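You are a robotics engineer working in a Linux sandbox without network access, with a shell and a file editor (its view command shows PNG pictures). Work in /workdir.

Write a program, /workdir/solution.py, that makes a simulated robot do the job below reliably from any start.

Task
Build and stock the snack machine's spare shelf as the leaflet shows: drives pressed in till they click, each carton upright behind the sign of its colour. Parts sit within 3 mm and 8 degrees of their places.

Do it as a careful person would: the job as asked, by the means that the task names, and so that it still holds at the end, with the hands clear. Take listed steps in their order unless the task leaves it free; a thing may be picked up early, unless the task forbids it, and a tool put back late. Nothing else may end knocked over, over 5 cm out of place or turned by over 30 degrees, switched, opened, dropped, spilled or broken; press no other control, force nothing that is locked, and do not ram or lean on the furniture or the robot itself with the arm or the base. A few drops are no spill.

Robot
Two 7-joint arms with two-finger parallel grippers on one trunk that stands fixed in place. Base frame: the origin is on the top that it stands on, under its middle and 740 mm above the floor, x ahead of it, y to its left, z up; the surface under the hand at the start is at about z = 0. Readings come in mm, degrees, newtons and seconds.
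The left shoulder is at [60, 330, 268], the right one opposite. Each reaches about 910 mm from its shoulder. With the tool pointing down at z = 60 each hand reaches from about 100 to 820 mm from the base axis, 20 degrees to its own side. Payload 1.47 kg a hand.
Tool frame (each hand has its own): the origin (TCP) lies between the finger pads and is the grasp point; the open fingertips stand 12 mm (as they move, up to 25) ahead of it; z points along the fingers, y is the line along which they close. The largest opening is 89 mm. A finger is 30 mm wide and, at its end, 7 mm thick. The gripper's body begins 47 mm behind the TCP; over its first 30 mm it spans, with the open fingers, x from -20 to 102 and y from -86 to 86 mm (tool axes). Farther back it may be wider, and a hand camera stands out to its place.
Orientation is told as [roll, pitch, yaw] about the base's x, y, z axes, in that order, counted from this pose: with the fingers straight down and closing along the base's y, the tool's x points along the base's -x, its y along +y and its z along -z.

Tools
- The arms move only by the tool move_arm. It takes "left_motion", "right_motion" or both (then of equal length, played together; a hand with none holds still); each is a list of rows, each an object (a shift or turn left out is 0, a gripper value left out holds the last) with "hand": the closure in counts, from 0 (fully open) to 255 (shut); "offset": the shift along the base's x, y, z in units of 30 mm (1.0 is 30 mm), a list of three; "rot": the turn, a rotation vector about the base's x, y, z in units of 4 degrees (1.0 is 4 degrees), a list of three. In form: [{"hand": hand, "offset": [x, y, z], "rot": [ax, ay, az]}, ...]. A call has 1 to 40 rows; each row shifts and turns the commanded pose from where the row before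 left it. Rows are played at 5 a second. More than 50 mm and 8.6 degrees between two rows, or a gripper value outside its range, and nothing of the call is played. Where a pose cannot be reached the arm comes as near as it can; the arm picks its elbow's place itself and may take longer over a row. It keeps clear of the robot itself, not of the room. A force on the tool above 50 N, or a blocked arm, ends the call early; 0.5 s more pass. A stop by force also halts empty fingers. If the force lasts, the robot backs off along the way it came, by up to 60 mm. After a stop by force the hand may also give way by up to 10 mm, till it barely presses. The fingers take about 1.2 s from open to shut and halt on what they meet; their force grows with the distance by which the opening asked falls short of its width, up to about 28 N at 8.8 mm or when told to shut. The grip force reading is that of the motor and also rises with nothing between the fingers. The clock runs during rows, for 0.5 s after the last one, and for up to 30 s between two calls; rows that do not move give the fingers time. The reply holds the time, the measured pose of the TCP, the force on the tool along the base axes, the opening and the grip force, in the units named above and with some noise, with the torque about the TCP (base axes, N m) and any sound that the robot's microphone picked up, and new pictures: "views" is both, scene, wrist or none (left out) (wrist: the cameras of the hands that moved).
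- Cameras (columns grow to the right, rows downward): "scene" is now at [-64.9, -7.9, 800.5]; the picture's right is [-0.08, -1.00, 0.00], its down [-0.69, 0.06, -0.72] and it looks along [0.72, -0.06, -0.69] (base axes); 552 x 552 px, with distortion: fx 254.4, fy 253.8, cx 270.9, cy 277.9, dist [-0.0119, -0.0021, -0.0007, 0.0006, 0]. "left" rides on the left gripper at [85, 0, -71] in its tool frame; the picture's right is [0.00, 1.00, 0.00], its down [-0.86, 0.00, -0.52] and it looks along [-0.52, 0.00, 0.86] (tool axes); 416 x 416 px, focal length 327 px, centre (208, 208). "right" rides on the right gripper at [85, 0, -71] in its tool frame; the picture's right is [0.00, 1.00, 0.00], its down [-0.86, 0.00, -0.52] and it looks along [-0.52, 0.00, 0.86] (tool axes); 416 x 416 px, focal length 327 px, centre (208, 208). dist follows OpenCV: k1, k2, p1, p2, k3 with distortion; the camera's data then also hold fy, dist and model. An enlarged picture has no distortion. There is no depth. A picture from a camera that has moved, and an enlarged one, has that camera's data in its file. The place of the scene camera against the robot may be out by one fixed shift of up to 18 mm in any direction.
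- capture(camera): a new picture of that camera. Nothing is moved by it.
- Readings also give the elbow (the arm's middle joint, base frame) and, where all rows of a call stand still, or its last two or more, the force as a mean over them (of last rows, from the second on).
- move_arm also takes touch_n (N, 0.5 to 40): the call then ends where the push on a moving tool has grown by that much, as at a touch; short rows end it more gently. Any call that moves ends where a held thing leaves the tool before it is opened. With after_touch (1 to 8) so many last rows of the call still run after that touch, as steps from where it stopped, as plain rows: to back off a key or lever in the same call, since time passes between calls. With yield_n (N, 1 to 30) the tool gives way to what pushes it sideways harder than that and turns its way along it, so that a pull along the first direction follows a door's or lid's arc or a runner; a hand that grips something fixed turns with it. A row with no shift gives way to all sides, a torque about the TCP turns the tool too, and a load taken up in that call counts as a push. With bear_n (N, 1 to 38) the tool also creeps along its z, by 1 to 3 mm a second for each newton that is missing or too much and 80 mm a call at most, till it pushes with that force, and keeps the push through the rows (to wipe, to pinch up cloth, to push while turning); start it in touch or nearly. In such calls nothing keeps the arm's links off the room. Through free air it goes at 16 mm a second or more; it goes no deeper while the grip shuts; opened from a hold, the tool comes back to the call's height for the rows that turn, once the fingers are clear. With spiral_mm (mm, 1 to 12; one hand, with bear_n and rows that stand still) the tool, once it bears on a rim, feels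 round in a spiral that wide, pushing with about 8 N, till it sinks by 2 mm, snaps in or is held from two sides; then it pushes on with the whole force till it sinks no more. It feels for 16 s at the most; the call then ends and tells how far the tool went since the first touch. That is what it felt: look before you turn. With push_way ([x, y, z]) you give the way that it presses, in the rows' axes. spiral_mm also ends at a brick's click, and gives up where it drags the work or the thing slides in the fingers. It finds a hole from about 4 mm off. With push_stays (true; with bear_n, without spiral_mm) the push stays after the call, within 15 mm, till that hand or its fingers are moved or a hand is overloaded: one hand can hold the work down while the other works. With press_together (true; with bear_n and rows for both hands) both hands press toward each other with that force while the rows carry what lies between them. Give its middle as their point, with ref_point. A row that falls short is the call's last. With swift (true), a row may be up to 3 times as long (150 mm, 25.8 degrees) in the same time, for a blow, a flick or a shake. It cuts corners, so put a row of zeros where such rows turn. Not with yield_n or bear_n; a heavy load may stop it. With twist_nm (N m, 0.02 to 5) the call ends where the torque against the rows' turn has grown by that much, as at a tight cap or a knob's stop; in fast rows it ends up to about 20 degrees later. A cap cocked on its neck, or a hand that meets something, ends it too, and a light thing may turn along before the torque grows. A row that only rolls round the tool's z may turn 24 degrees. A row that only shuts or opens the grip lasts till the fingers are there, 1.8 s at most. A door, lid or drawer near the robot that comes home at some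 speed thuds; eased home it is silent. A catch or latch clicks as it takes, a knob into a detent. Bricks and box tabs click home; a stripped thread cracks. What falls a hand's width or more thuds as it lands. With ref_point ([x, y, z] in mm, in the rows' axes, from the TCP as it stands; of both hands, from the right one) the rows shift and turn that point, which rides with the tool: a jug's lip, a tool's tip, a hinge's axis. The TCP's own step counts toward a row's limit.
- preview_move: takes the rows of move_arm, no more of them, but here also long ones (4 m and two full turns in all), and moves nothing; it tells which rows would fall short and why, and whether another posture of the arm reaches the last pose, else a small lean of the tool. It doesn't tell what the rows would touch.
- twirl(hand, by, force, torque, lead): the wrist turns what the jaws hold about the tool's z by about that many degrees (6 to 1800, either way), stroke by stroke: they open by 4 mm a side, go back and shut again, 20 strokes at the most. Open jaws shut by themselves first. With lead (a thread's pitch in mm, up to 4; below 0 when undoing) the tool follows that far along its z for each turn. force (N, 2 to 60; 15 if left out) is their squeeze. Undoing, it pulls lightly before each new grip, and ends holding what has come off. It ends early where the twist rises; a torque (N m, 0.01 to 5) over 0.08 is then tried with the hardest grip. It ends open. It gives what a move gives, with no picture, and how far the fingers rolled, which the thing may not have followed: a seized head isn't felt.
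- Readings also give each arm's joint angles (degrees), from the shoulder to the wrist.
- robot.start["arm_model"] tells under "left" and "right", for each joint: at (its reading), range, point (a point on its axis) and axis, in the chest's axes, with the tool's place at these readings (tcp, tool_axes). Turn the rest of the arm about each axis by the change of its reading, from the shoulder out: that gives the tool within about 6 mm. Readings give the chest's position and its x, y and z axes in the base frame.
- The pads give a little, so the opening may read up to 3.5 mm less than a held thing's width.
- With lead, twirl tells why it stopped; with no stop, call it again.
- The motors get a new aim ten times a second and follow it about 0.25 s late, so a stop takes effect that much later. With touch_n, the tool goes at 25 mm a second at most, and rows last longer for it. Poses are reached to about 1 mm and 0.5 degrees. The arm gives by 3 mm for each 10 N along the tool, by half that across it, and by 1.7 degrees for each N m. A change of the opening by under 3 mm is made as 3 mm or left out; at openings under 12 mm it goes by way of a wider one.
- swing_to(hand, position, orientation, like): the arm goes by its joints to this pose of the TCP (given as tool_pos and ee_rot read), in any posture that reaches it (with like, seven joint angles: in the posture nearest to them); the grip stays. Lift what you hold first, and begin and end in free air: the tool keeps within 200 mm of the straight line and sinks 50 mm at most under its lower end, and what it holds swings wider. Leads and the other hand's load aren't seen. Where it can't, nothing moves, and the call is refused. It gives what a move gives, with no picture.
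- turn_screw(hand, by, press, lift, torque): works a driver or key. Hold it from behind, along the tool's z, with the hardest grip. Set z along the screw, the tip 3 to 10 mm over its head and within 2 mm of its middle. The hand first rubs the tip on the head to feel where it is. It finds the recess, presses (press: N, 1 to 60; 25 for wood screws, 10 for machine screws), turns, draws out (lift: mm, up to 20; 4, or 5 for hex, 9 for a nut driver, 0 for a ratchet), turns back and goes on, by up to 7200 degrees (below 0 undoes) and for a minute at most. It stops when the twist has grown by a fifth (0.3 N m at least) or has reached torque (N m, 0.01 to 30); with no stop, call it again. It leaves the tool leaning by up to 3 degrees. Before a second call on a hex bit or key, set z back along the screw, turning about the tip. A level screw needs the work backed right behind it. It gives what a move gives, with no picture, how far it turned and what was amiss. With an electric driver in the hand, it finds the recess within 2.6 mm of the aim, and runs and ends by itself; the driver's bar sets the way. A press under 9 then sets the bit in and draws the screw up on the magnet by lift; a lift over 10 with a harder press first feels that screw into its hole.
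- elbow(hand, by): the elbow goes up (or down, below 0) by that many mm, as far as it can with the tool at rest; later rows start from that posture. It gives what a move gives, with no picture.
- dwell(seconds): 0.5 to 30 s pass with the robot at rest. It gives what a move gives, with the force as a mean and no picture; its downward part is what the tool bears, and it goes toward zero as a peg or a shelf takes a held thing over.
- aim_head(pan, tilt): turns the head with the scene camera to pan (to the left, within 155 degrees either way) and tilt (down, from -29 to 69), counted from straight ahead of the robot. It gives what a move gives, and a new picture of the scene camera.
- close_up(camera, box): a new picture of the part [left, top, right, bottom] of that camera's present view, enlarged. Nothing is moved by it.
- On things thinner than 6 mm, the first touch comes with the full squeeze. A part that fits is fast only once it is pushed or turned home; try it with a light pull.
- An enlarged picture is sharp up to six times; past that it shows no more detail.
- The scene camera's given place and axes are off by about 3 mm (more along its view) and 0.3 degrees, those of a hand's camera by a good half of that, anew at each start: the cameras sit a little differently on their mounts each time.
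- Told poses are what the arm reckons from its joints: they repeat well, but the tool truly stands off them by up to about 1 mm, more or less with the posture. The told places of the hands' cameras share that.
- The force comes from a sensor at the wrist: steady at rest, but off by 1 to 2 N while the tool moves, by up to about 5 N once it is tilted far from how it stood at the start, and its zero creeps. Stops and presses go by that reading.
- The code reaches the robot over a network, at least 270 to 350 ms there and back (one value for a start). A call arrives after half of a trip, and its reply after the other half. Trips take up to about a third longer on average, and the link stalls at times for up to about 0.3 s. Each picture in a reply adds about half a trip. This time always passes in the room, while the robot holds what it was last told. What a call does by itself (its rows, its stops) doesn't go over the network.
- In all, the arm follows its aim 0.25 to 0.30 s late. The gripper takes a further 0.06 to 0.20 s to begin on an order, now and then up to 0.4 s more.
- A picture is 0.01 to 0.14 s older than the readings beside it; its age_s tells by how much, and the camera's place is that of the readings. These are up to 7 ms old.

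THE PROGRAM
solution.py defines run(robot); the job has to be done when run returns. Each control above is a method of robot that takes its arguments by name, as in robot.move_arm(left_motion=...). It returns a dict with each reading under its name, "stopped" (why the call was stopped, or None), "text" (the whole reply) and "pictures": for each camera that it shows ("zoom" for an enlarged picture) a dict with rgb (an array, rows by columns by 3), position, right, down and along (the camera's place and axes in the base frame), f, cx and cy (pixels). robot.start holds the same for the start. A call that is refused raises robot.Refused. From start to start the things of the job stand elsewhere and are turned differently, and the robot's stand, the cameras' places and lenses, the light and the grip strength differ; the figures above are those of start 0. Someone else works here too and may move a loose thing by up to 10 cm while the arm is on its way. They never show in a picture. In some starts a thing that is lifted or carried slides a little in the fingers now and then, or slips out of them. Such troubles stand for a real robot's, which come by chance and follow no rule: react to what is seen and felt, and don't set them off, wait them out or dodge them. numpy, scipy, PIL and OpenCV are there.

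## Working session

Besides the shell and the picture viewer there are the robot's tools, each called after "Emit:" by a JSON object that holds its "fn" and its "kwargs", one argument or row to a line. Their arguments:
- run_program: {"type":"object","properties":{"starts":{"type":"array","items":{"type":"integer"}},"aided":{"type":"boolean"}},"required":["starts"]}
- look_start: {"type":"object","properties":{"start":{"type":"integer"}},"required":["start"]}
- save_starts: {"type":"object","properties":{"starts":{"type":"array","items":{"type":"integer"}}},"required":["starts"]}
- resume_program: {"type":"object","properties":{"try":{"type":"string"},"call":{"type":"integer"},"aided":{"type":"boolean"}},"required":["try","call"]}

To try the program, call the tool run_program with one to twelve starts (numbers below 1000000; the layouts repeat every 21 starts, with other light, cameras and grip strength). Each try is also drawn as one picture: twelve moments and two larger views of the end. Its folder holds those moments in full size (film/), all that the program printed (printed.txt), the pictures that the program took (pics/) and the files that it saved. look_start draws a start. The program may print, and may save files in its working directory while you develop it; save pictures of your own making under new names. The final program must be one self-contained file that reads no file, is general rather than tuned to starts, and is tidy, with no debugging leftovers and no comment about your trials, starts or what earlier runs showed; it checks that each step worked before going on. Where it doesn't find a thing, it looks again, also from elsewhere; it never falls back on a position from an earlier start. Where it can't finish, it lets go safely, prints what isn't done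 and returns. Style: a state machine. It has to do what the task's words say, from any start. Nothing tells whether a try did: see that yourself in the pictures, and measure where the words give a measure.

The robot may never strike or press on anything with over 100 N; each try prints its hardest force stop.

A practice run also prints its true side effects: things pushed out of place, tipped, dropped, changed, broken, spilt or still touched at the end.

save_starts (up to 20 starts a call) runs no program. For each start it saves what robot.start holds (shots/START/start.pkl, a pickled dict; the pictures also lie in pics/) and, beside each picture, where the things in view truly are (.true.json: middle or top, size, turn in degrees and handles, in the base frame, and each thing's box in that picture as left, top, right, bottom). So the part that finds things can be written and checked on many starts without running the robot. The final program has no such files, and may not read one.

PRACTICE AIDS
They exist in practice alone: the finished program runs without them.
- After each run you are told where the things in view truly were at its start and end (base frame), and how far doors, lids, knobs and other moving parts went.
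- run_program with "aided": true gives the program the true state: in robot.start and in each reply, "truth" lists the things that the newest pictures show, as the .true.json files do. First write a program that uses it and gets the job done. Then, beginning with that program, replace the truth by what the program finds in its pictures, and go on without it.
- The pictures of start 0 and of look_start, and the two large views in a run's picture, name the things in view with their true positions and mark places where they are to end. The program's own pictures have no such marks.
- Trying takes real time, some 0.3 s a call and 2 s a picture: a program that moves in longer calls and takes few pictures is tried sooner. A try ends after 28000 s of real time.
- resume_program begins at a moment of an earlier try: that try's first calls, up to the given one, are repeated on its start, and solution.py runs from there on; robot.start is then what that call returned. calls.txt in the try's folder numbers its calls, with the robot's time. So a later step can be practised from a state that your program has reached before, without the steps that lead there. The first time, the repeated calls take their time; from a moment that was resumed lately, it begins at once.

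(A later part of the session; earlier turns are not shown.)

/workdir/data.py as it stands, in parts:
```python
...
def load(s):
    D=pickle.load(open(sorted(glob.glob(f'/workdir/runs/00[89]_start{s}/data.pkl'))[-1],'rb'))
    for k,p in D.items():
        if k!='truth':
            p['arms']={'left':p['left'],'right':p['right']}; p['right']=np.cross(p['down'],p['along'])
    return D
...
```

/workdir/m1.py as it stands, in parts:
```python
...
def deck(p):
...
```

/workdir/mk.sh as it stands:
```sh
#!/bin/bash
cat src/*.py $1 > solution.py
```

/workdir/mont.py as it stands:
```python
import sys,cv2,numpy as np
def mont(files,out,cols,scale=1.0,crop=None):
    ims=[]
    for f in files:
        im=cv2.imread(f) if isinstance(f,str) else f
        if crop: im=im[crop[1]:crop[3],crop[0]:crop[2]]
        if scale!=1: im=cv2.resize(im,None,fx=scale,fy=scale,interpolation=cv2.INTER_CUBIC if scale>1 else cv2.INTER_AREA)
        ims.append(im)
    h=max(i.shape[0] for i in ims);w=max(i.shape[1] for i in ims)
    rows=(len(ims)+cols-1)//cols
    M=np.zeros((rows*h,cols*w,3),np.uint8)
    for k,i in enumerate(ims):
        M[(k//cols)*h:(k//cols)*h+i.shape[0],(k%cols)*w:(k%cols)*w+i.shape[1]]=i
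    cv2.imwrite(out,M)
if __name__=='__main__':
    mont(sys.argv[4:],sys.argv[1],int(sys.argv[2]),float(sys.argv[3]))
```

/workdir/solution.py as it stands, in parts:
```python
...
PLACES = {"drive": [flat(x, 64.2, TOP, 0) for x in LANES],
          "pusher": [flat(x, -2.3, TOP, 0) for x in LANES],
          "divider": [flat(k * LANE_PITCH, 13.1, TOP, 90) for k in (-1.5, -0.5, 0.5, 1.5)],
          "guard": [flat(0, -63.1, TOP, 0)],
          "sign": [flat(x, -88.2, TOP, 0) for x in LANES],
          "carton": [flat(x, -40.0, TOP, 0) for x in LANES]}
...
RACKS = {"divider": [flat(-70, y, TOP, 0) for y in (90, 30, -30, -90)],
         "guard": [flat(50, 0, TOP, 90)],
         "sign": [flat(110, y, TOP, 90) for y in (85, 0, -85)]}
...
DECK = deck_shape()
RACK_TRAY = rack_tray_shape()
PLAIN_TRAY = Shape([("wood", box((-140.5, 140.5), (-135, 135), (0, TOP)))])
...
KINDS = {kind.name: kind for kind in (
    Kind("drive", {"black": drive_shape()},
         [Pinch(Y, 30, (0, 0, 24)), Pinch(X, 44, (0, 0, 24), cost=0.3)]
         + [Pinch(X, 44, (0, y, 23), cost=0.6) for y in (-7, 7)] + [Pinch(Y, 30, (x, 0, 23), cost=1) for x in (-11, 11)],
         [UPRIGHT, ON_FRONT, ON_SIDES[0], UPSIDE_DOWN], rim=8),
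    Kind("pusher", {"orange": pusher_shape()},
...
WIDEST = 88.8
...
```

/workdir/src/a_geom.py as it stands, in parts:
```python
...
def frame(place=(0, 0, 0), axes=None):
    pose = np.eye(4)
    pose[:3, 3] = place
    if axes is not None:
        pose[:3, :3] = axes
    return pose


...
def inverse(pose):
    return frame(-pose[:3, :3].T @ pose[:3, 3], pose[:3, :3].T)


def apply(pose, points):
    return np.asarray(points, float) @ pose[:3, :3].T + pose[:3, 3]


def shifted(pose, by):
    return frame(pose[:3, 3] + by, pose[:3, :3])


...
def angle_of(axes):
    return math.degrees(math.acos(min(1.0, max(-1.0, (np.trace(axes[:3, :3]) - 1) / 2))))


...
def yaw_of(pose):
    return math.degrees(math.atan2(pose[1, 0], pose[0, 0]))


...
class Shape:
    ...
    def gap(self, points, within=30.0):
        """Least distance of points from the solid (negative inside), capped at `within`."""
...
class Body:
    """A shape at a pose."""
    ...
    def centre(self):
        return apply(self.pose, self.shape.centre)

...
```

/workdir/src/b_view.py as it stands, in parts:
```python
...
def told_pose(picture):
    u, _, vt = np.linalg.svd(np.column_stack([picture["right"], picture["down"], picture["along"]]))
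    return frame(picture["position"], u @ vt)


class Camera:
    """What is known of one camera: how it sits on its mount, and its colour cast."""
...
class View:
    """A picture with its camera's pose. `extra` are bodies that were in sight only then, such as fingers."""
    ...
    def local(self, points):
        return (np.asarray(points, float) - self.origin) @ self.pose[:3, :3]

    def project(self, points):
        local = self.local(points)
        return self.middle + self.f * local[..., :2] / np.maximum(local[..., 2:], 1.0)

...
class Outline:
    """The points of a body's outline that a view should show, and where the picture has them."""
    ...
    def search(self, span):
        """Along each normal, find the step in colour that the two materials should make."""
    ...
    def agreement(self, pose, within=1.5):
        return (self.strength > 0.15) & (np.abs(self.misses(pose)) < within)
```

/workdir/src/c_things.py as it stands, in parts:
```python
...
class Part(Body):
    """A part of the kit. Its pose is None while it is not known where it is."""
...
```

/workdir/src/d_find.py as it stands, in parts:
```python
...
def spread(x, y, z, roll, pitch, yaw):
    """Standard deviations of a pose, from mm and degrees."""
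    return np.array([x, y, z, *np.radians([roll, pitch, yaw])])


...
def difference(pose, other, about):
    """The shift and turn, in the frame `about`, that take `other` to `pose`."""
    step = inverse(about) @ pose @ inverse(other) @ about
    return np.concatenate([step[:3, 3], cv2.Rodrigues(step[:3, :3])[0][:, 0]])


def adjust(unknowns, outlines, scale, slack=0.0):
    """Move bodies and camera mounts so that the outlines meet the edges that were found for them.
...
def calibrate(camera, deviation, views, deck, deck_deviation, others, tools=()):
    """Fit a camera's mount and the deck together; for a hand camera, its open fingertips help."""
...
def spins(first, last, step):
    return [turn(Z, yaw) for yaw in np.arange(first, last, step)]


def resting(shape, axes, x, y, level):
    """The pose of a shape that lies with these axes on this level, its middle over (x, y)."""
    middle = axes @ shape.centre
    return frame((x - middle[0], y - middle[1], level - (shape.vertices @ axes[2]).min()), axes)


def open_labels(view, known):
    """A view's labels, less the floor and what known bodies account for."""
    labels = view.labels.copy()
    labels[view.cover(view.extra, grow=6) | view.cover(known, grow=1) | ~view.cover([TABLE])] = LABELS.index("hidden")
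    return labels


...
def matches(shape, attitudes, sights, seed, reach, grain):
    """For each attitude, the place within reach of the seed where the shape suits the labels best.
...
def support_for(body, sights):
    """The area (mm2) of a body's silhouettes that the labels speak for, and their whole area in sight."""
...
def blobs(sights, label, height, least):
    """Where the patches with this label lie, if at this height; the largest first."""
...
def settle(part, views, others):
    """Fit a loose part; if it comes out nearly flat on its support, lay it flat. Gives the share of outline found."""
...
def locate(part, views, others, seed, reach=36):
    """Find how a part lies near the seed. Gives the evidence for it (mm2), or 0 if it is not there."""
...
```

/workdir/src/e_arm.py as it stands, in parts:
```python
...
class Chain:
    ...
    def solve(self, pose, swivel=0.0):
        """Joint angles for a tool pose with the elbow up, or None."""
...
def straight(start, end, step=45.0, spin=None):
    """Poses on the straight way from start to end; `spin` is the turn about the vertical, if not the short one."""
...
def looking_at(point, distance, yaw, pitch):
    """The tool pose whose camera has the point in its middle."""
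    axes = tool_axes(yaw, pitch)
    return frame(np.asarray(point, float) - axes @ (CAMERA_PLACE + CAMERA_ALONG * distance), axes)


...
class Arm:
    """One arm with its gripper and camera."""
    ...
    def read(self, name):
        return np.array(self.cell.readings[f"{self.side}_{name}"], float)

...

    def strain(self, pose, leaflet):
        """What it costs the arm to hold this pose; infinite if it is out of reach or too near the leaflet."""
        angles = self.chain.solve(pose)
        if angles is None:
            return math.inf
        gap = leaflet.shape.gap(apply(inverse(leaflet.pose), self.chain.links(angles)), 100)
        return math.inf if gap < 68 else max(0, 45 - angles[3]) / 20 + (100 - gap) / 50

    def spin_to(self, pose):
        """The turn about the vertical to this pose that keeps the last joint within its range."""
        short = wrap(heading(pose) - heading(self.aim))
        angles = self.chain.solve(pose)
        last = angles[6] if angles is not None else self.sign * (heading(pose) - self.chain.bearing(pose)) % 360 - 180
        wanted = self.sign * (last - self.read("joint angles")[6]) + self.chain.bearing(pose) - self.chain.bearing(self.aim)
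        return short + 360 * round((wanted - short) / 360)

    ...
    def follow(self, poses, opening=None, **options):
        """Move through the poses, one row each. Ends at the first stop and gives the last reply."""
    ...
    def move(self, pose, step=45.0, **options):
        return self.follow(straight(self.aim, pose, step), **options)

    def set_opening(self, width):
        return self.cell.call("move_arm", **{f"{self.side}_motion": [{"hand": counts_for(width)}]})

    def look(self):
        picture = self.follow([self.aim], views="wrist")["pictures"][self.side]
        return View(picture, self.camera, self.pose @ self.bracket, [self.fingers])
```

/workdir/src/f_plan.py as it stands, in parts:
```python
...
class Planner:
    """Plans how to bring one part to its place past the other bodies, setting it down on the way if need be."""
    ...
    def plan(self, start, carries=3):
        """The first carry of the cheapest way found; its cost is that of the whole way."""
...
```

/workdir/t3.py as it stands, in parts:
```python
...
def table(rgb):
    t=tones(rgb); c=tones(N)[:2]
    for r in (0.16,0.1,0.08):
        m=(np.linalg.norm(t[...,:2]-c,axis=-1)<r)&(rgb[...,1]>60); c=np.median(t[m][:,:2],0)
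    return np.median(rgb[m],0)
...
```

View /workdir/v/a.png

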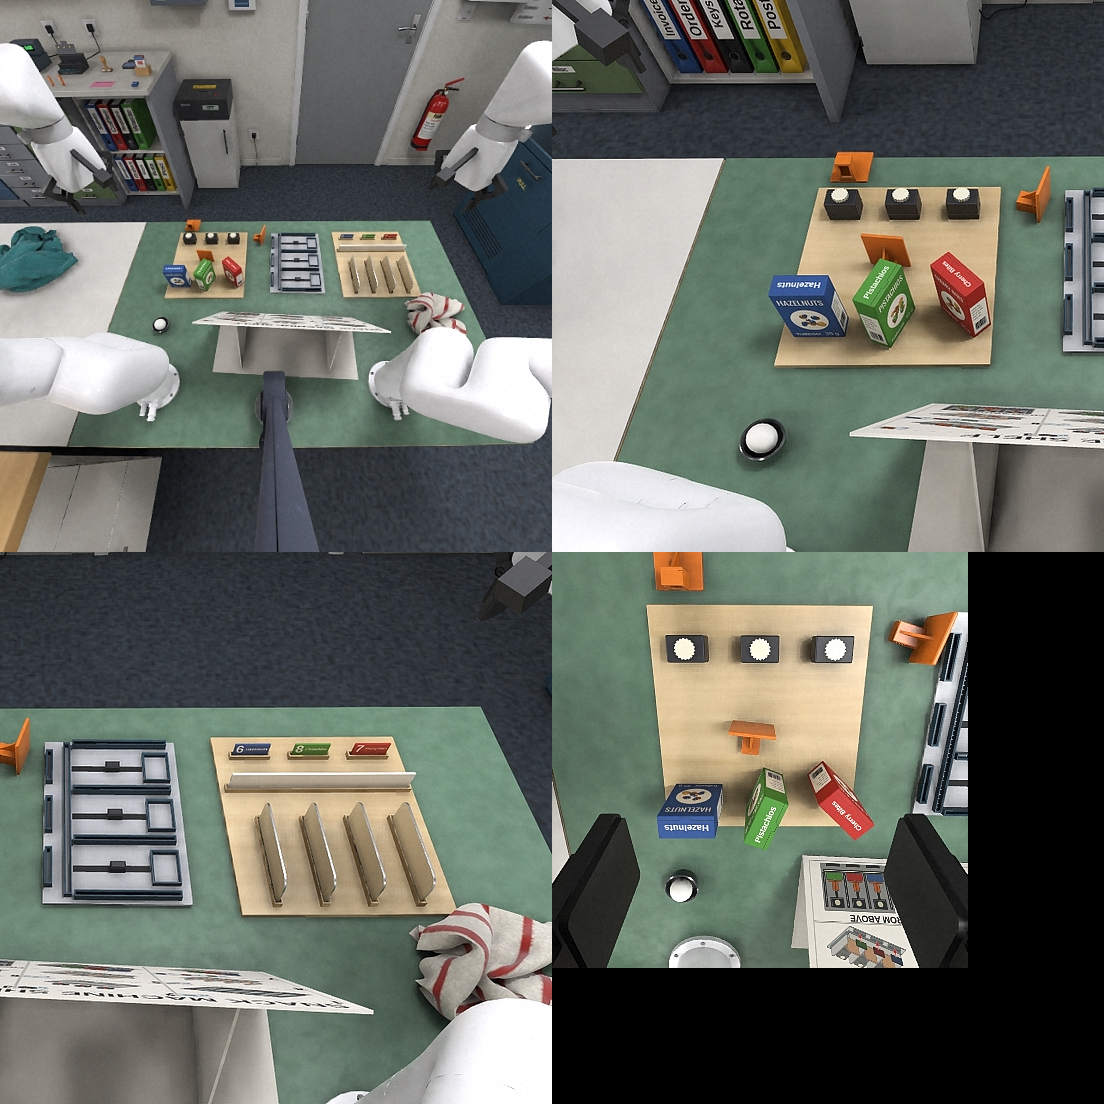

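```bash
cd /workdir && cat > src/g_cell.py <<'EOF'


# ---------------------------------------------------------------- the robot among the things

CRUISE = 120.0  # hands and loads pass this high over the table
DECK_DRIFT = spread(4, 4, 0.02, 0.005, 0.005, 1.0)
HEAD_DRIFT = spread(0.8, 0.8, 0.8, 0.01, 0.01, 0.01)
IN_RACK = spread(3, 2, 0.1, 2, 0.1, 1.5)
FIXED = spread(*[0.01] * 6)


class Cell:
    """The robot, and what it has seen of the things around it."""

    def __init__(self, robot):
        self.robot, self.readings = robot, robot.start
        self.left, self.right = self.arms = [Arm(self, "left"), Arm(self, "right")]
        self.head, self.panorama = Camera(), None
        self.deck, self.leaflet = Body(DECK, None, "deck"), Body(LEAFLET, None, "leaflet")
        self.tray, self.rack = Body(PLAIN_TRAY, None, "tray"), Body(RACK_TRAY, None, "rack")
        self.clutter = []
        self.parts = [Part(kind, colour) for kind in KINDS.values() for colour in kind.shapes
                      for _ in range(len(PLACES[kind.name]) // len(kind.shapes))]

    def call(self, name, **arguments):
        reply = getattr(self.robot, name)(**arguments)
        if "left_tool_pos" in reply:
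            self.readings = reply
        for arm in self.arms:
            if arm.held:
                arm.held.pose = arm.pose @ arm.grip
        return reply

    def bodies(self, *less):
        things = [self.deck, self.leaflet, self.tray, self.rack] + self.clutter + self.parts
        return [thing for thing in things if thing.pose is not None and thing not in less]

    def scenery(self, *less):
        return [TABLE] + self.bodies(*less)

    # ---- moving

    def aloft(self, arm, pose):
        """This tool pose, raised so far that the hand and its load clear everything."""
        points = apply(pose, arm.bulk)
        rise = max(0.0, CRUISE - points[:, 2].min())
        if self.leaflet.pose is not None:
            while LEAFLET.gap(apply(inverse(self.leaflet.pose), points + Z * rise)) < 25:
                rise += 15
        return shifted(pose, Z * rise)

    def travel(self, arm, goal, opening=None):
        """Go up, across and down to a pose, with the other arm out of the way. Gives the last reply."""
        for other in self.arms:
            if other is not arm and goal is not arm.rest and not other.held:
                self.park(other)
        way = [arm.aim] + straight(arm.aim, goal, 40, arm.spin_to(goal))
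        heights = np.array([self.aloft(arm, pose)[2, 3] for pose in way])
        heights = np.minimum(np.maximum.accumulate(heights), np.maximum.accumulate(heights[::-1])[::-1])
        corners = [arm.aim] + [shifted(pose, Z * (z - pose[2, 3])) for pose, z in zip(way, heights)] + [goal]
        poses = [pose for a, b in zip(corners, corners[1:]) if np.abs(a - b).max() > 1e-3 for pose in straight(a, b, 48)]
        reply = arm.follow(poses or [goal], opening)
        return reply if reply["stopped"] or arm.is_at(goal) else arm.move(goal)

    def park(self, arm):
        if not arm.is_at(arm.rest, 10):
            self.travel(arm, arm.rest)

    # ---- looking

    def look_at(self, arm, point, distance, yaw, pitch):
        """A view of the point, from the nearest direction to the given one that the arm can take."""
        for swing, lean in itertools.product((0, 25, -25, 50, -50, 80, -80, 120, -120), (pitch, 0, -15)):
            pose = self.aloft(arm, looking_at(point, distance, yaw + swing, lean))
            if arm.chain.solve(pose) is not None and (self.leaflet.pose is None or arm.strain(pose, self.leaflet) < 2):
                self.travel(arm, pose, WIDEST)
                return arm.look()
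        return None

    def look_round(self, point, distance, first_yaw=90):
        """Views of a point from two sides, by the nearer hand."""
        arm = self.left if point[1] > 0 else self.right
        views = [self.look_at(arm, point, distance, arm.sign * yaw, 8) for yaw in (first_yaw, first_yaw + 90)]
        return [view for view in views if view]

    def zoom(self, point, radius):
        """An enlarged view from the head of the surroundings of a point."""
        middle = self.panorama.project(point)
        half = self.panorama.f * radius / self.panorama.local(point)[2]
        middle = np.clip(middle, half, self.panorama.size - half - 1)
        box_ = [int(round(value)) for value in (*(middle - half), *(middle + half))]
        picture = self.call("close_up", camera="scene", box=box_)["pictures"]["zoom"]
        hands = [body for arm in self.arms for body in (arm.fingers, Body(HAND, arm.pose))]
        return View(picture, self.head, told_pose(picture), hands)

    def overview(self):
        """Views from the head of both halves of the table."""
        for arm in self.arms:
            if not arm.held:
                self.park(arm)
        if self.panorama is None:
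            picture = self.call("aim_head", pan=0, tilt=57)["pictures"]["scene"]
            self.panorama = View(picture, self.head, told_pose(picture))
        return [self.zoom((480, y, 0), 380) for y in (310, -310)]

    # ---- the deck, the trays and the leaflet

    def spot_deck(self, views):
        sights = [(view, open_labels(view, [])) for view in views]
        self.deck.pose = matches(DECK, spins(0, 360, 4), sights, (500, 0, 3.5), (170, 330), 4)[0][1]

    def match_deck(self, view, reach):
        yaw = yaw_of(self.deck.pose)
        self.deck.pose = matches(DECK, spins(yaw - 6, yaw + 7, 1.5), [(view, open_labels(view, []))],
                                 (*self.deck.pose[:2, 3], 3.5), reach, 2)[0][1]

    def calibrate_hand(self, arm):
        """Settle how the hand's camera sits, from three views of the deck."""
        sides = ((170, 0), (90, 22), (10, 0)) if arm is self.left else ((-150, 5), (-70, 22), (10, 0))
        views = [self.look_at(arm, self.deck.centre, 290, yaw, pitch) for yaw, pitch in sides]
        if None in views:
            return False
        arm.camera.mount = np.eye(4)
        self.match_deck(views[1], 40)
        tools = [view.extra[0].pose for view in views]
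        return calibrate(arm.camera, ON_MOUNT, views, self.deck, LYING_FLAT, [TABLE], tools) > 0.6

    def calibrate_head(self, views, seen):
        """Settle where the head's camera is, given where it first showed the deck."""
        told = views[0].told
        self.head.mount = inverse(told) @ shifted(told, self.deck.pose[:3, 3] - seen[:3, 3]) @ self.head.mount
        return calibrate(self.head, ON_HEAD, views, self.deck, FIXED, [TABLE]) > 0.5

    def spot_trays(self, views):
        sights = [(view, open_labels(view, [self.deck])) for view in views]
        for body, y in ((self.tray, 330), (self.rack, -300)):
            body.pose = matches(PLAIN_TRAY, spins(-20, 21, 2), sights, (490, y, 0), (120, 220), 4)[0][1]
            fit(body, views, [TABLE, self.deck], LYING_FLAT, spans=(6, 4, 2))

    def spot_leaflet(self):
        view = self.zoom((200, 0, 60), 400)
        sights = [(view, open_labels(view, [self.deck]))]
        self.leaflet.pose = resting(LEAFLET, np.eye(3), 200, 0, 0)
        for reach in (150, 30):
            self.leaflet.pose = matches(LEAFLET, spins(-24, 25, 3), sights, (*self.leaflet.centre[:2], 0), reach, 5)[0][1]
        fit(self.leaflet, [view], [TABLE], LYING_FLAT, spans=(10, 6, 3))

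    def carry_along(self):
        """Keep the fitted parts with the deck."""
        for part in self.parts:
            if part.place is not None:
                part.pose = self.deck.pose @ part.place

    def follow_deck(self, views):
        """Refit the deck on these views; false if it isn't where it was."""
        before = self.deck.pose
        found = fit(self.deck, views, self.scenery(), DECK_DRIFT, spans=(8, 5, 3)) > 0.4
        self.deck.pose = self.deck.pose if found else before
        self.carry_along()
        return found

    def sight_load(self, arm, views):
        """Fit the deck and the held part together. Gives the share of the part's outline found in each view."""
        part, mount = arm.held, self.head.mount
        unknowns = [(self.deck, self.deck.pose, frame(self.deck.centre), DECK_DRIFT),
                    (part, part.pose, arm.pose, IN_FINGERS), (self.head, mount, np.eye(4), HEAD_DRIFT)]
        for span in (10, 6, 4, 2.5):
            outlines = [(body, Outline(view, body, self.scenery(), spacing).search(min(span, widest)))
                        for body, spacing, widest in ((part, 3, 10), (self.deck, 6, 4)) for view in views]
            adjust(unknowns, outlines, span / 2.5)
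        shares = [outline.agreement(part.pose, 2).sum() / max(len(outline.points), 15) for _, outline in outlines[:len(views)]]
        arm.grip, self.head.mount = inverse(arm.pose) @ part.pose, mount
        self.carry_along()
        return shares

    # ---- the parts

    def in_rack(self, part):
        return any(np.linalg.norm(apply(inverse(self.rack.pose @ slot), part.pose[:3, 3])) < 9
                   and part.pose[2, 2] > 0.9 for slot in RACKS.get(part.kind.name, ()))

    def confirm(self, part, views):
        """Whether a loose part still lies where it was seen; refines its pose."""
        before, others = part.pose, self.scenery(part)
        if self.in_rack(part):
            found = fit(part, views, others, IN_RACK, about=part.pose, spans=(6, 4, 2.5)) > 0.4
        else:
            found = settle(part, views, others) > 0.5
        score, area = support_for(part, [(view, open_labels(view, [])) for view in views])
        found = found and (part.colour == "steel" or score > 0.2 * area)
        part.pose = part.pose if found else before
        return found

    def count_rack(self, views):
        """Find the thin parts in the slots of the rack."""
        fit(self.rack, views, [TABLE, self.deck], LYING_FLAT, spans=(8, 4, 2))
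        for part in self.parts:
            slots = [self.rack.pose @ slot for slot in RACKS.get(part.kind.name, ())] if part.pose is None else []
            for slot in slots:
                if all(np.linalg.norm(other.pose[:3, 3] - slot[:3, 3]) > 15 for other in self.bodies(self.rack)):
                    part.pose = slot
                    if self.confirm(part, views):
                        break
                    part.pose = None

    def seeds_for(self, part, views):
        """Places where these views show patches of the part's colour that nothing known accounts for."""
        known = [body for body in self.bodies(self.tray, self.rack, self.deck) if body not in self.clutter]
        label = {"black": "dark", "steel": "light", "white": "light"}.get(part.colour, part.colour)
        return blobs([(view, open_labels(view, known)) for view in views], label, 0.7 * part.shape.high[2], 200)

    def pick_out(self, views):
        """Find the missing parts that these views show."""
        for part in sorted(self.parts, key=lambda part: -np.prod(part.shape.high - part.shape.low)):
            if part.pose is None:
                tried = []
                for seed in self.seeds_for(part, views):
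                    if len(tried) < 5 and all(np.linalg.norm(seed - other) > 25 for other in tried):
                        tried.append(seed)
                        if locate(part, views, self.scenery(part), seed):
                            break
EOF
python - <<'EOF'
s=open('/workdir/src/e_arm.py').read()
s=s.replace('''    def strain(self, pose, leaflet):''','''    def is_at(self, pose, within=2.5):
        return np.linalg.norm(self.pose[:3, 3] - pose[:3, 3]) < within and angle_of(inverse(self.pose) @ pose) < within

    def strain(self, pose, leaflet):''')
open('/workdir/src/e_arm.py','w').write(s)
EOF
cat > e2.py <<'EOF'

import pickle, time
def run(robot):
    np.set_printoptions(suppress=True,precision=1,linewidth=170)
    c=Cell(robot); L,R=c.arms; t0=time.time()
    def say(*a): print('[%.0f]'%c.readings['time'],*a)
    ov=c.overview(); c.spot_deck(ov); seen=c.deck.pose; c.spot_leaflet()
    say('cal',c.calibrate_hand(R),c.calibrate_hand(L),c.calibrate_head(ov,seen),c.deck.pose[:3,3],yaw_of(c.deck.pose))
    c.spot_trays(ov)
    vs=c.look_round(c.tray.centre+(0,0,15),400)
    c.pick_out([v for v in vs]) if False else None
    for p in c.parts:
        if p.kind.thin: p.pose=np.eye(4)
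    c.pick_out(vs)
    for p in c.parts:
        if p.kind.thin: p.pose=None
        else: say(p.name,None if p.pose is None else p.centre)
    part=[p for p in c.parts if p.kind.name=='drive' and p.pose[2,2]>.99][0]
    def do(part,goals):
        t=Planner(part,c.arms,c.bodies(part),c.leaflet,goals,[]).plan(part.pose,1); a=t.arm
        tool=part.pose@t.hold.tool
        c.travel(a,c.aloft(a,tool),t.take_opening)
        b=part.pose; say('confirm',c.confirm(part,[a.look()]),part.pose[:3,3]-b[:3,3])
        tool=part.pose@t.hold.tool
        a.move(shifted(tool,Z*(a.aim[2,3]-tool[2,3])))
        r=a.move(tool,5,touch_n=4); say(r['stopped'],a.pose[:3,3]-tool[:3,3]); a.look()
        r=a.set_opening(0); say(r['text'])
        a.held,a.grip=part,inverse(t.hold.tool)
        k=[i for i,g in enumerate(goals) if g is t.target][0]; place=inverse(c.deck.pose)@t.target
        c.travel(a,c.aloft(a,t.target@t.hold.tool))
        for rise in (part.kind.rim+10,0):
            v=a.look(); say('deck',c.follow_deck([v]),c.deck.pose[:3,3],yaw_of(c.deck.pose))
            z=c.zoom(part.centre,100)
            say('load',c.sight_load(a,[v,z]),difference(a.grip,inverse(t.hold.tool),np.eye(4))*(1,1,1,57,57,57),c.deck.pose[:3,3])
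            seat=c.deck.pose@place@inverse(a.grip)
            if rise:
                a.move(shifted(seat,Z*(a.aim[2,3]-seat[2,3])))
                a.move(shifted(seat,Z*rise),5,touch_n=4)
        a.move(shifted(seat,Z*(part.kind.rim+3)))
        for i in range(30):
            r=a.move(shifted(a.aim,-Z*1)); f=a.read('force')
            say(a.pose[:3,3]-seat[:3,3],f,a.width,r['stopped'],[l for l in r['text'].split('\n') if 'ound' in l or 'click' in l], [k for k in r if k not in robot.start])
            if f[2]>28 or r['stopped']: break
        say(r['text'])
        a.move(shifted(a.aim,Z*f[2]*0.3))
        a.set_opening(t.leave_opening); a.held=None; part.place=place; a.look()
        c.travel(a,c.aloft(a,a.aim)); a.look()
    do(part,[c.deck.pose@p@f for p in PLACES['drive'] for f in part.kind.flips])
    part=[p for p in c.parts if p.kind.name=='pusher' and p.pose[2,2]>.99][0]
    do(part,[c.deck.pose@p@f for p in PLACES['pusher'] for f in part.kind.flips])
    c.look_round(c.deck.centre,250)
EOF
./mk.sh e2.py; python -c "import solution"
```

```text
(no output)
```

Emit:
{"fn": "run_program", "kwargs": {
  "starts": [1]
}}

```text
start 1: the program ran to its end; ended at 202 s after 120 calls; force stops 0; side effects: none; picture: runs/010_start1/film.png
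truly, at the start (base frame, mm): snack shelf deck middle [502.0, 7.0, 10.0], turned 9.0 degrees; lane divider middle [420.0, -365.0, 32.0], turned 90.0 degrees; lane divider middle [420.0, -305.0, 32.0], turned 90.0 degrees; lane divider middle [420.0, -245.0, 32.0], turned 90.0 degrees; lane divider middle [420.0, -185.0, 32.0], turned 90.0 degrees; front guard middle [540.0, -275.0, 25.0], turned 90.0 degrees; blue lane sign middle [600.0, -190.0, 22.0], turned 90.0 degrees; red lane sign middle [600.0, -360.0, 22.0], turned 90.0 degrees; green lane sign middle [600.0, -275.0, 22.0], turned 90.0 degrees; orange snack pusher middle [460.0, 248.0, 39.0], turned -115.0 degrees; blue snack carton middle [395.0, 420.0, 56.0], turned 90.0 degrees; orange snack pusher middle [504.0, 335.0, 39.0], turned 90.0 degrees; red snack carton middle [395.0, 250.0, 56.0], turned 90.0 degrees; orange snack pusher middle [506.0, 421.0, 39.0], turned -53.0 degrees; green snack carton middle [395.0, 335.0, 56.0], turned 90.0 degrees; lane drive middle [590.0, 250.0, 28.0], turned 90.0 degrees
truly, at the end (base frame, mm): snack shelf deck middle [502.0, 7.0, 10.0], turned 9.0 degrees; lane divider middle [420.0, -365.0, 32.0], turned 90.0 degrees; lane divider middle [420.0, -305.0, 32.0], turned 90.0 degrees; lane divider middle [420.0, -245.0, 32.0], turned 90.0 degrees; lane divider middle [420.0, -185.0, 32.0], turned 90.0 degrees; front guard middle [540.0, -275.0, 25.0], turned 90.0 degrees; blue lane sign middle [600.0, -190.0, 22.0], turned 90.0 degrees; red lane sign middle [600.0, -360.0, 22.0], turned 90.0 degrees; green lane sign middle [600.0, -275.0, 22.0], turned 90.0 degrees; orange snack pusher middle [419.0, -9.0, 38.0], turned 9.0 degrees; blue snack carton middle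 [395.0, 420.0, 56.0], turned 90.0 degrees; orange snack pusher middle [504.0, 335.0, 39.0], turned 90.0 degrees; red snack carton middle [395.0, 250.0, 56.0], turned 90.0 degrees; orange snack pusher middle [506.0, 421.0, 39.0], turned -53.0 degrees; green snack carton middle [395.0, 335.0, 56.0], turned 90.0 degrees; lane drive middle [409.0, 57.0, 27.0], turned 9.0 degrees
0.   0.2 -0.3] 4.9 None [] ["left joints allow a turn about the tool's z of"]
[167] [0.2 0.5 0.7] [0.1 0.  0. ] 4.9 None [] ["left joints allow a turn about the tool's z of"]
[168] [0.4 0.3 0.4] [0.1 0.1 2.3] 4.9 None [] ["left joints allow a turn about the tool's z of"]
[170] [0.5 0.2 0.4] [0.  0.6 4.8] 4.9 None [] ["left joints allow a turn about the tool's z of"]
[171] [ 0.7 -0.3  0.5] [-0.4  1.   6.6] 4.9 None [] ["left joints allow a turn about the tool's z of"]
[172] [ 0.8 -0.4  0.4] [-0.9  0.6  8.1] 4.9 None [] ["left joints allow a turn about the tool's z of"]
[173] [ 0.7 -0.6  0.4] [-0.2  0.9  9.3] 4.9 None [] ["left joints allow a turn about the tool's z of"]
[174] [ 1.5 -1.4  0.2] [-1.1  0.9 11.1] 5.2 None [] ["left joints allow a turn about the tool's z of"]
[175] [ 1.5 -1.4  0.2] [-0.7  0.8 12.4] 5.2 None [] ["left joints allow a turn about the tool's z of"]
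[176] [ 1.9 -1.6  0. ] [-0.8  1.1 13.7] 5.2 None [] ["left joints allow a turn about the tool's z of"]
[177] [ 1.9 -1.6 -0.1] [-0.5  1.  13.5] 5.2 None [] ["left joints allow a turn about the tool's z of"]
[178] [ 2.  -1.8 -0.2] [-1.9  1.9 16. ] 5.2 None [] ["left joints allow a turn about the tool's z of"]
[180] [ 1.8 -2.1 -0.1] [-1.1  2.3 17.4] 5.2 None [] ["left joints allow a turn about the tool's z of"]
[181] [ 1.9 -2.4 -0.2] [-1.6  2.9 19.1] 5.2 None [] ["left joints allow a turn about the tool's z of"]
[182] [ 1.9 -2.6 -0.2] [-2.1  2.4 20.4] 5.2 None [] ["left joints allow a turn about the tool's z of"]
[183] [ 2.2 -2.8 -0.3] [-2.6  2.9 22.1] 5.2 None [] ["left joints allow a turn about the tool's z of"]
[184] [ 2.3 -3.2 -0.3] [-3.2  3.4 23.9] 5.2 None [] ["left joints allow a turn about the tool's z of"]
[184] time: 184.0
left_tool_pos: [413.7, -29.9, 85.6]
left_ee_rot: [0.5, 11.1, -171.0]
left_force: [-3.2, 3.4, 23.9]
left_wrist_torque: [0.15, 0.22, 0.02]
left_gripper_width: 5.2
left_grasp_force: 26.8
left_joint angles: [54.2, 14.9, -6.4, 126.0, -13.6, 33.5, 68.1]
left_elbow: [138.1, 231.0, 538.0]
right_tool_pos: [420.3, -429.6, 370.0]
right_ee_rot: [-0.2, -0.1, -60.0]
right_force: [0.4, -0.5, 0.2]
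right_wrist_torque: [0.06, 0.06, 0.0]
right_gripper_width: 88.9
right_grasp_force: 0.0
right_joint angles: [-140.3, 28.5, 139.1, 112.6, -18.3, 89.9, -117.5]
right_elbow: [1.0, -423.1, 544.0]
left joints allow a turn about the tool's z of: [270.0, -150.0]
chest position: [0.1, 0.0, 268.0]
chest axes: [[1.0, 0.0, 0.0003], [0.0, 1.0, 0.0], [-0.0003, 0.0, 1.0]]
head pan, tilt: [-0.1, 57.0]
```

```bash
cd /workdir && cut -c1-150 runs/010_start1/printed.txt | grep -v -E "^(right_|chest|head|left_elbow|left_joint)" | sed "s/\[\"left joints.*//" | head -95; ls runs/010_start1/pics | tr '\n' ' '
```

```text
[41] cal True True True [501.7   6.8  -0. ] 8.67328070733229
[51] drive [606.1 435.9  23. ]
[51] drive [589.6 249.7  27.5]
[51] drive [589.8 334.8  27.5]
[51] pusher [459.8 247.9  39.1]
[51] pusher [506.3 421.3  39.1]
[51] pusher [504.3 334.4  39.1]
[51] red carton [394.  250.1  55.5]
[51] green carton [394.7 335.1  55.5]
[51] blue carton [394.8 419.2  55.5]
[62] confirm True [-0.3 -0.3 -0. ]
[68] None [-0.6  0.1 -1.1]
[70] time: 70.5
left_tool_pos: [589.1, 249.5, 45.8]
left_ee_rot: [-0.1, 0.1, -89.9]
left_force: [0.4, 0.2, 0.4]
left_mean force: [0.32, 0.14, 0.34]
left_wrist_torque: [-0.01, 0.02, 0.02]
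left_gripper_width: 30.1
left_grasp_force: 28.2
left joints allow a turn about the tool's z of: [310.0, -110.0]
[75] deck True [501.9   7.2  -0. ] 8.66629765149343
[75] load [np.float64(0.9379310344827586), np.float64(0.9090909090909091)] [ 1.1 -0.1  0.1  0.1 -1.1  0.1] [501.8   7.   -0. ]
[84] deck True [501.9   6.9   0. ] 8.602999952864893
[84] load [np.float64(0.8832116788321168), np.float64(0.7619047619047619)] [ 0.6  0.1  0.1 -0.2  1.1 -0. ] [501.9   6.9   0. ]
[87] [-0.  -0.3 10.4] [ 0.2  0.2 -0.7] 30.1 None [] 
[88] [-0.1 -0.4  8.6] [-0.1  0.1 -0.6] 30.1 None [] 
[89] [ 0.1 -0.1  7.4] [ 0.   0.1 -0.9] 30.1 None [] 
[90] [-0.  -0.1  7.2] [ 0.   0.1 -0.8] 30.1 None [] 
[92] [ 0.3 -0.1  5.9] [ 0.1  0.3 -0.6] 30.1 None [] 
[93] [ 0.1 -0.3  4.5] [ 0.2  0.1 -0.5] 30.1 None [] 
[94] [ 0.1 -0.2  4.3] [ 0.1  0.2 -0.6] 30.1 None [] 
[95] [ 0.4 -0.4  2.8] [ 0.3  0.1 -0.7] 30.1 None [] 
[96] [ 0.4 -0.1  1.7] [0.2 0.  0.4] 30.1 None [] 
[97] [ 0.5 -0.2  1.6] [-0.2  0.3  2.2] 30.1 None [] 
[98] [ 0.7 -0.3  1.4] [-0.8  0.6  5.1] 30.1 None [] 
[99] [ 0.9 -0.5  1.4] [-0.4  0.4  4.7] 30.1 None [] 
[100] [ 0.9 -0.4  1.4] [ 0.  -0.3  6.2] 30.1 None [] 
[102] [ 0.9 -0.3  1.3] [-0.7  0.4  8.2] 30.1 None [] 
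[103] [ 0.9 -0.6  1.3] [-1.5  1.1 10.7] 30.1 None [] 
[104] [ 1.  -0.6  1.2] [-2.5  1.7 13.1] 30.1 None [] 
[105] [ 1.1 -0.7  1.1] [-3.3  2.4 15.4] 30.1 None [] 
[106] [ 0.3 -0.4  0.2] [-5.7  3.5 17.3] 30.1 None [] 
[107] [ 0.4 -0.4  0.2] [-7.2  5.5 20. ] 30.1 None [] 
[108] [ 0.4 -0.4  0.1] [-8.   6.2 22.4] 30.1 None [] 
[109] [ 0.5 -0.5  0.1] [-8.9  6.8 24.7] 30.1 None [] 
[110] [ 0.5 -0.5  0.1] [-9.7  7.6 27.1] 30.1 None [] 
[112] [ 0.6 -0.5 -0.3] [-9.9  8.  28.7] 30.1 None [] 
[112] time: 111.5
left_tool_pos: [408.1, 57.1, 44.2]
left_ee_rot: [-0.2, -1.1, -171.2]
left_force: [-9.9, 8.0, 28.7]
left_wrist_torque: [0.19, 0.23, 0.06]
left_gripper_width: 30.1
left_grasp_force: 27.8
left joints allow a turn about the tool's z of: [260.0, -170.0]
[126] confirm True [-0.6 -0.7 -0. ]
[131] None [ 0.1  0.4 -0.5]
[134] time: 133.9
left_tool_pos: [447.1, 262.8, 87.2]
left_ee_rot: [0.0, 9.9, 64.9]
left_force: [-0.2, 0.0, -0.1]
left_mean force: [-0.12, 0.0, -0.05]
left_wrist_torque: [-0.03, -0.03, 0.03]
left_gripper_width: 4.9
left_grasp_force: 26.4
left joints allow a turn about the tool's z of: [50.0, -330.0]
[140] deck True [502.    7.2   0. ] 8.656647624483208
[140] load [np.float64(0.9813084112149533), np.float64(0.9929577464788732)] [ 0.9 -0.1  0.4  0.2 -0.5  0.3] [502.    6.9   0. ]
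[148] deck True [502.4   7.4  -0. ] 8.660427423696452
[148] load [np.float64(0.9900990099009901), np.float64(0.9212598425196851)] [ 1.3 -0.1  0.5  0.1 -0.9  0.3] [502.4   7.4   0. ]
[152] [ 0.5  0.4 14.4] [ 0.   0.  -0.1] 4.9 None [] 
[153] [ 0.3  0.4 13.4] [ 0.1  0.1 -0.2] 4.9 None [] 
[154] [ 0.1  0.5 12.2] [ 0.1  0.1 -0.1] 4.9 None [] 
[155] [ 0.4  0.3 11.1] [ 0.3  0.  -0.2] 4.9 None [] 
[156] [ 0.3  0.4 10.1] [ 0.2  0.1 -0.2] 4.9 None [] 
[157] [ 0.3  0.4 10.1] [ 0.2  0.  -0.3] 4.9 None [] 
[158] [0.3 0.5 8.6] [ 0.1 -0.1 -0.2] 4.9 None [] 
[160] [0.3 0.3 7.6] [ 0.2  0.1 -0.3] 4.9 None [] 
[161] [0.3 0.5 6.4] [ 0.1  0.2 -0.2] 4.9 None [] 
[162] [0.3 0.  5.2] [ 0.2  0.2 -0.2] 4.9 None [] 
[163] [0.3 0.5 4.3] [ 0.1  0.3 -0.1] 4.9 None [] 
[164] [0.3 0.2 3.2] [ 0.   0.2 -0.2] 4.9 None [] 
[165] [0.4 0.4 1.9] [ 0.1  0.2 -0.2] 4.9 None [] 
[166] [0.4 0.5 2. ] [ 0.   0.2 -0.3] 4.9 None [] 
[167] [0.2 0.5 0.7] [0.1 0.  0. ] 4.9 None [] 
[168] [0.4 0.3 0.4] [0.1 0.1 2.3] 4.9 None [] 
[170] [0.5 0.2 0.4] [0.  0.6 4.8] 4.9 None [] 
[171] [ 0.7 -0.3  0.5] [-0.4  1.   6.6] 4.9 None [] 
[172] [ 0.8 -0.4  0.4] [-0.9  0.6  8.1] 4.9 None [] 
[173] [ 0.7 -0.6  0.4] [-0.2  0.9  9.3] 4.9 None [] 
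[174] [ 1.5 -1.4  0.2] [-1.1  0.9 11.1] 5.2 None [] 
[175] [ 1.5 -1.4  0.2] [-0.7  0.8 12.4] 5.2 None [] 
[176] [ 1.9 -1.6  0. ] [-0.8  1.1 13.7] 5.2 None [] 
[177] [ 1.9 -1.6 -0.1] [-0.5  1.  13.5] 5.2 None [] 
000_left.json 000_left.png 000_right.json 000_right.png 000_scene.json 000_scene.png 003_scene.json 003_scene.png 004_zoom.json 004_zoom.png 005_zoom.json 005_zoom.png 006_zoom.json 006_zoom.png 009_right.json 009_right.png 011_right.json 011_right.png 014_right.json 014_right.png 018_left.json 018_left.png 021_left.json 021_left.png 023_left.json 023_left.png 026_left.json 026_left.png 029_left.json 029_left.png 032_left.json 032_left.png 036_left.json 036_left.png 040_left.json 040_left.png 041_zoom.json 041_zoom.png 045_left.json 045_left.png 046_zoom.json 046_zoom.png 078_left.json 078_left.png 082_left.json 082_left.png 085_left.json 085_left.png 088_left.json 088_left.png 092_left.json 092_left.png 094_zoom.json 094_zoom.png 098_left.json 098_left.png 099_zoom.json 099_zoom.png 137_left.json 137_left.png 140_left.json 140_left.png 143_left.json 143_left.png 145_left.json 145_left.png 
```

```bash
cd /workdir && grep -i -E "click|sound|heard" -r runs/010_start1/*.txt | head; sed -n '66,80p' runs/010_start1/calls.txt | cut -c1-250; ls runs/010_start1; python - <<'EOF'
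import json
t=json.load(open('shots/1/pics/000_scene.true.json'))
for x in (t if isinstance(t,list) else t.get('things',t)): print({k:v for k,v in x.items() if k!='box'})
EOF
python mont.py v/a.png 3 0.9 runs/010_start1/pics/{032_left,036_left,045_left,046_zoom,082_left,099_zoom}.png
```

```text
runs/010_start1/printed.txt:[106] [ 0.3 -0.4  0.2] [-5.7  3.5 17.3] 30.1 None [] ["left joints allow a turn about the tool's z of", 'heard']
66 119.5 s move_arm
67 125.1 s move_arm
68 126.2 s move_arm
69 127.6 s move_arm
70 130.9 s move_arm
71 132.0 s move_arm
72 133.9 s move_arm
73 138.4 s move_arm
74 139.6 s move_arm
75 140.3 s close_up
76 142.2 s move_arm
77 146.9 s move_arm
78 148.0 s move_arm
79 148.7 s close_up
80 150.8 s move_arm
calls.txt
film
film.png
pics
printed.txt
solution.py
{'name': 'snack shelf deck', 'centre': [502.0, 7.0, 10.0], 'size': [275.0, 190.0, 19.0], 'yaw': 9.0, 'tilt': 0, 'foot_top_z': [0.0, 19.0]}
{'name': 'lane divider', 'centre': [420.0, -365.0, 32.0], 'size': [3.0, 130.0, 48.0], 'yaw': 90.0, 'tilt': 0, 'foot_top_z': [8.0, 56.0]}
{'name': 'lane divider', 'centre': [420.0, -305.0, 32.0], 'size': [3.0, 130.0, 48.0], 'yaw': 90.0, 'tilt': 0, 'foot_top_z': [8.0, 56.0]}
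{'name': 'lane divider', 'centre': [420.0, -245.0, 32.0], 'size': [3.0, 130.0, 48.0], 'yaw': 90.0, 'tilt': 0, 'foot_top_z': [8.0, 56.0]}
{'name': 'lane divider', 'centre': [420.0, -185.0, 32.0], 'size': [3.0, 130.0, 48.0], 'yaw': 90.0, 'tilt': 0, 'foot_top_z': [8.0, 56.0]}
{'name': 'front guard', 'centre': [540.0, -275.0, 25.0], 'size': [250.0, 4.0, 34.0], 'yaw': 90.0, 'tilt': 0, 'foot_top_z': [8.0, 42.0]}
{'name': 'blue lane sign', 'centre': [600.0, -190.0, 22.0], 'size': [50.0, 3.0, 28.0], 'yaw': 90.0, 'tilt': 0, 'foot_top_z': [8.0, 36.0]}
{'name': 'red lane sign', 'centre': [600.0, -360.0, 22.0], 'size': [50.0, 3.0, 28.0], 'yaw': 90.0, 'tilt': 0, 'foot_top_z': [8.0, 36.0]}
{'name': 'green lane sign', 'centre': [600.0, -275.0, 22.0], 'size': [50.0, 3.0, 28.0], 'yaw': 90.0, 'tilt': 0, 'foot_top_z': [8.0, 36.0]}
{'name': 'orange snack pusher', 'centre': [460.0, 248.0, 39.0], 'size': [56.0, 40.0, 62.0], 'yaw': -115.0, 'tilt': 0, 'foot_top_z': [8.0, 70.0]}
{'name': 'blue snack carton', 'centre': [395.0, 420.0, 56.0], 'size': [66.0, 30.0, 95.0], 'yaw': 90.0, 'tilt': 0, 'foot_top_z': [8.0, 103.0]}
{'name': 'orange snack pusher', 'centre': [504.0, 335.0, 39.0], 'size': [56.0, 40.0, 62.0], 'yaw': 90.0, 'tilt': 0, 'foot_top_z': [8.0, 70.0]}
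{'name': 'red snack carton', 'centre': [395.0, 250.0, 56.0], 'size': [66.0, 30.0, 95.0], 'yaw': 90.0, 'tilt': 0, 'foot_top_z': [8.0, 103.0]}
{'name': 'orange snack pusher', 'centre': [506.0, 421.0, 39.0], 'size': [56.0, 40.0, 62.0], 'yaw': -53.0, 'tilt': 0, 'foot_top_z': [8.0, 70.0]}
{'name': 'green snack carton', 'centre': [395.0, 335.0, 56.0], 'size': [66.0, 30.0, 95.0], 'yaw': 90.0, 'tilt': 0, 'foot_top_z': [8.0, 103.0]}
{'name': 'lane drive', 'centre': [590.0, 250.0, 28.0], 'size': [44.0, 30.0, 39.0], 'yaw': 90.0, 'tilt': 0, 'foot_top_z': [8.0, 47.0]}
```

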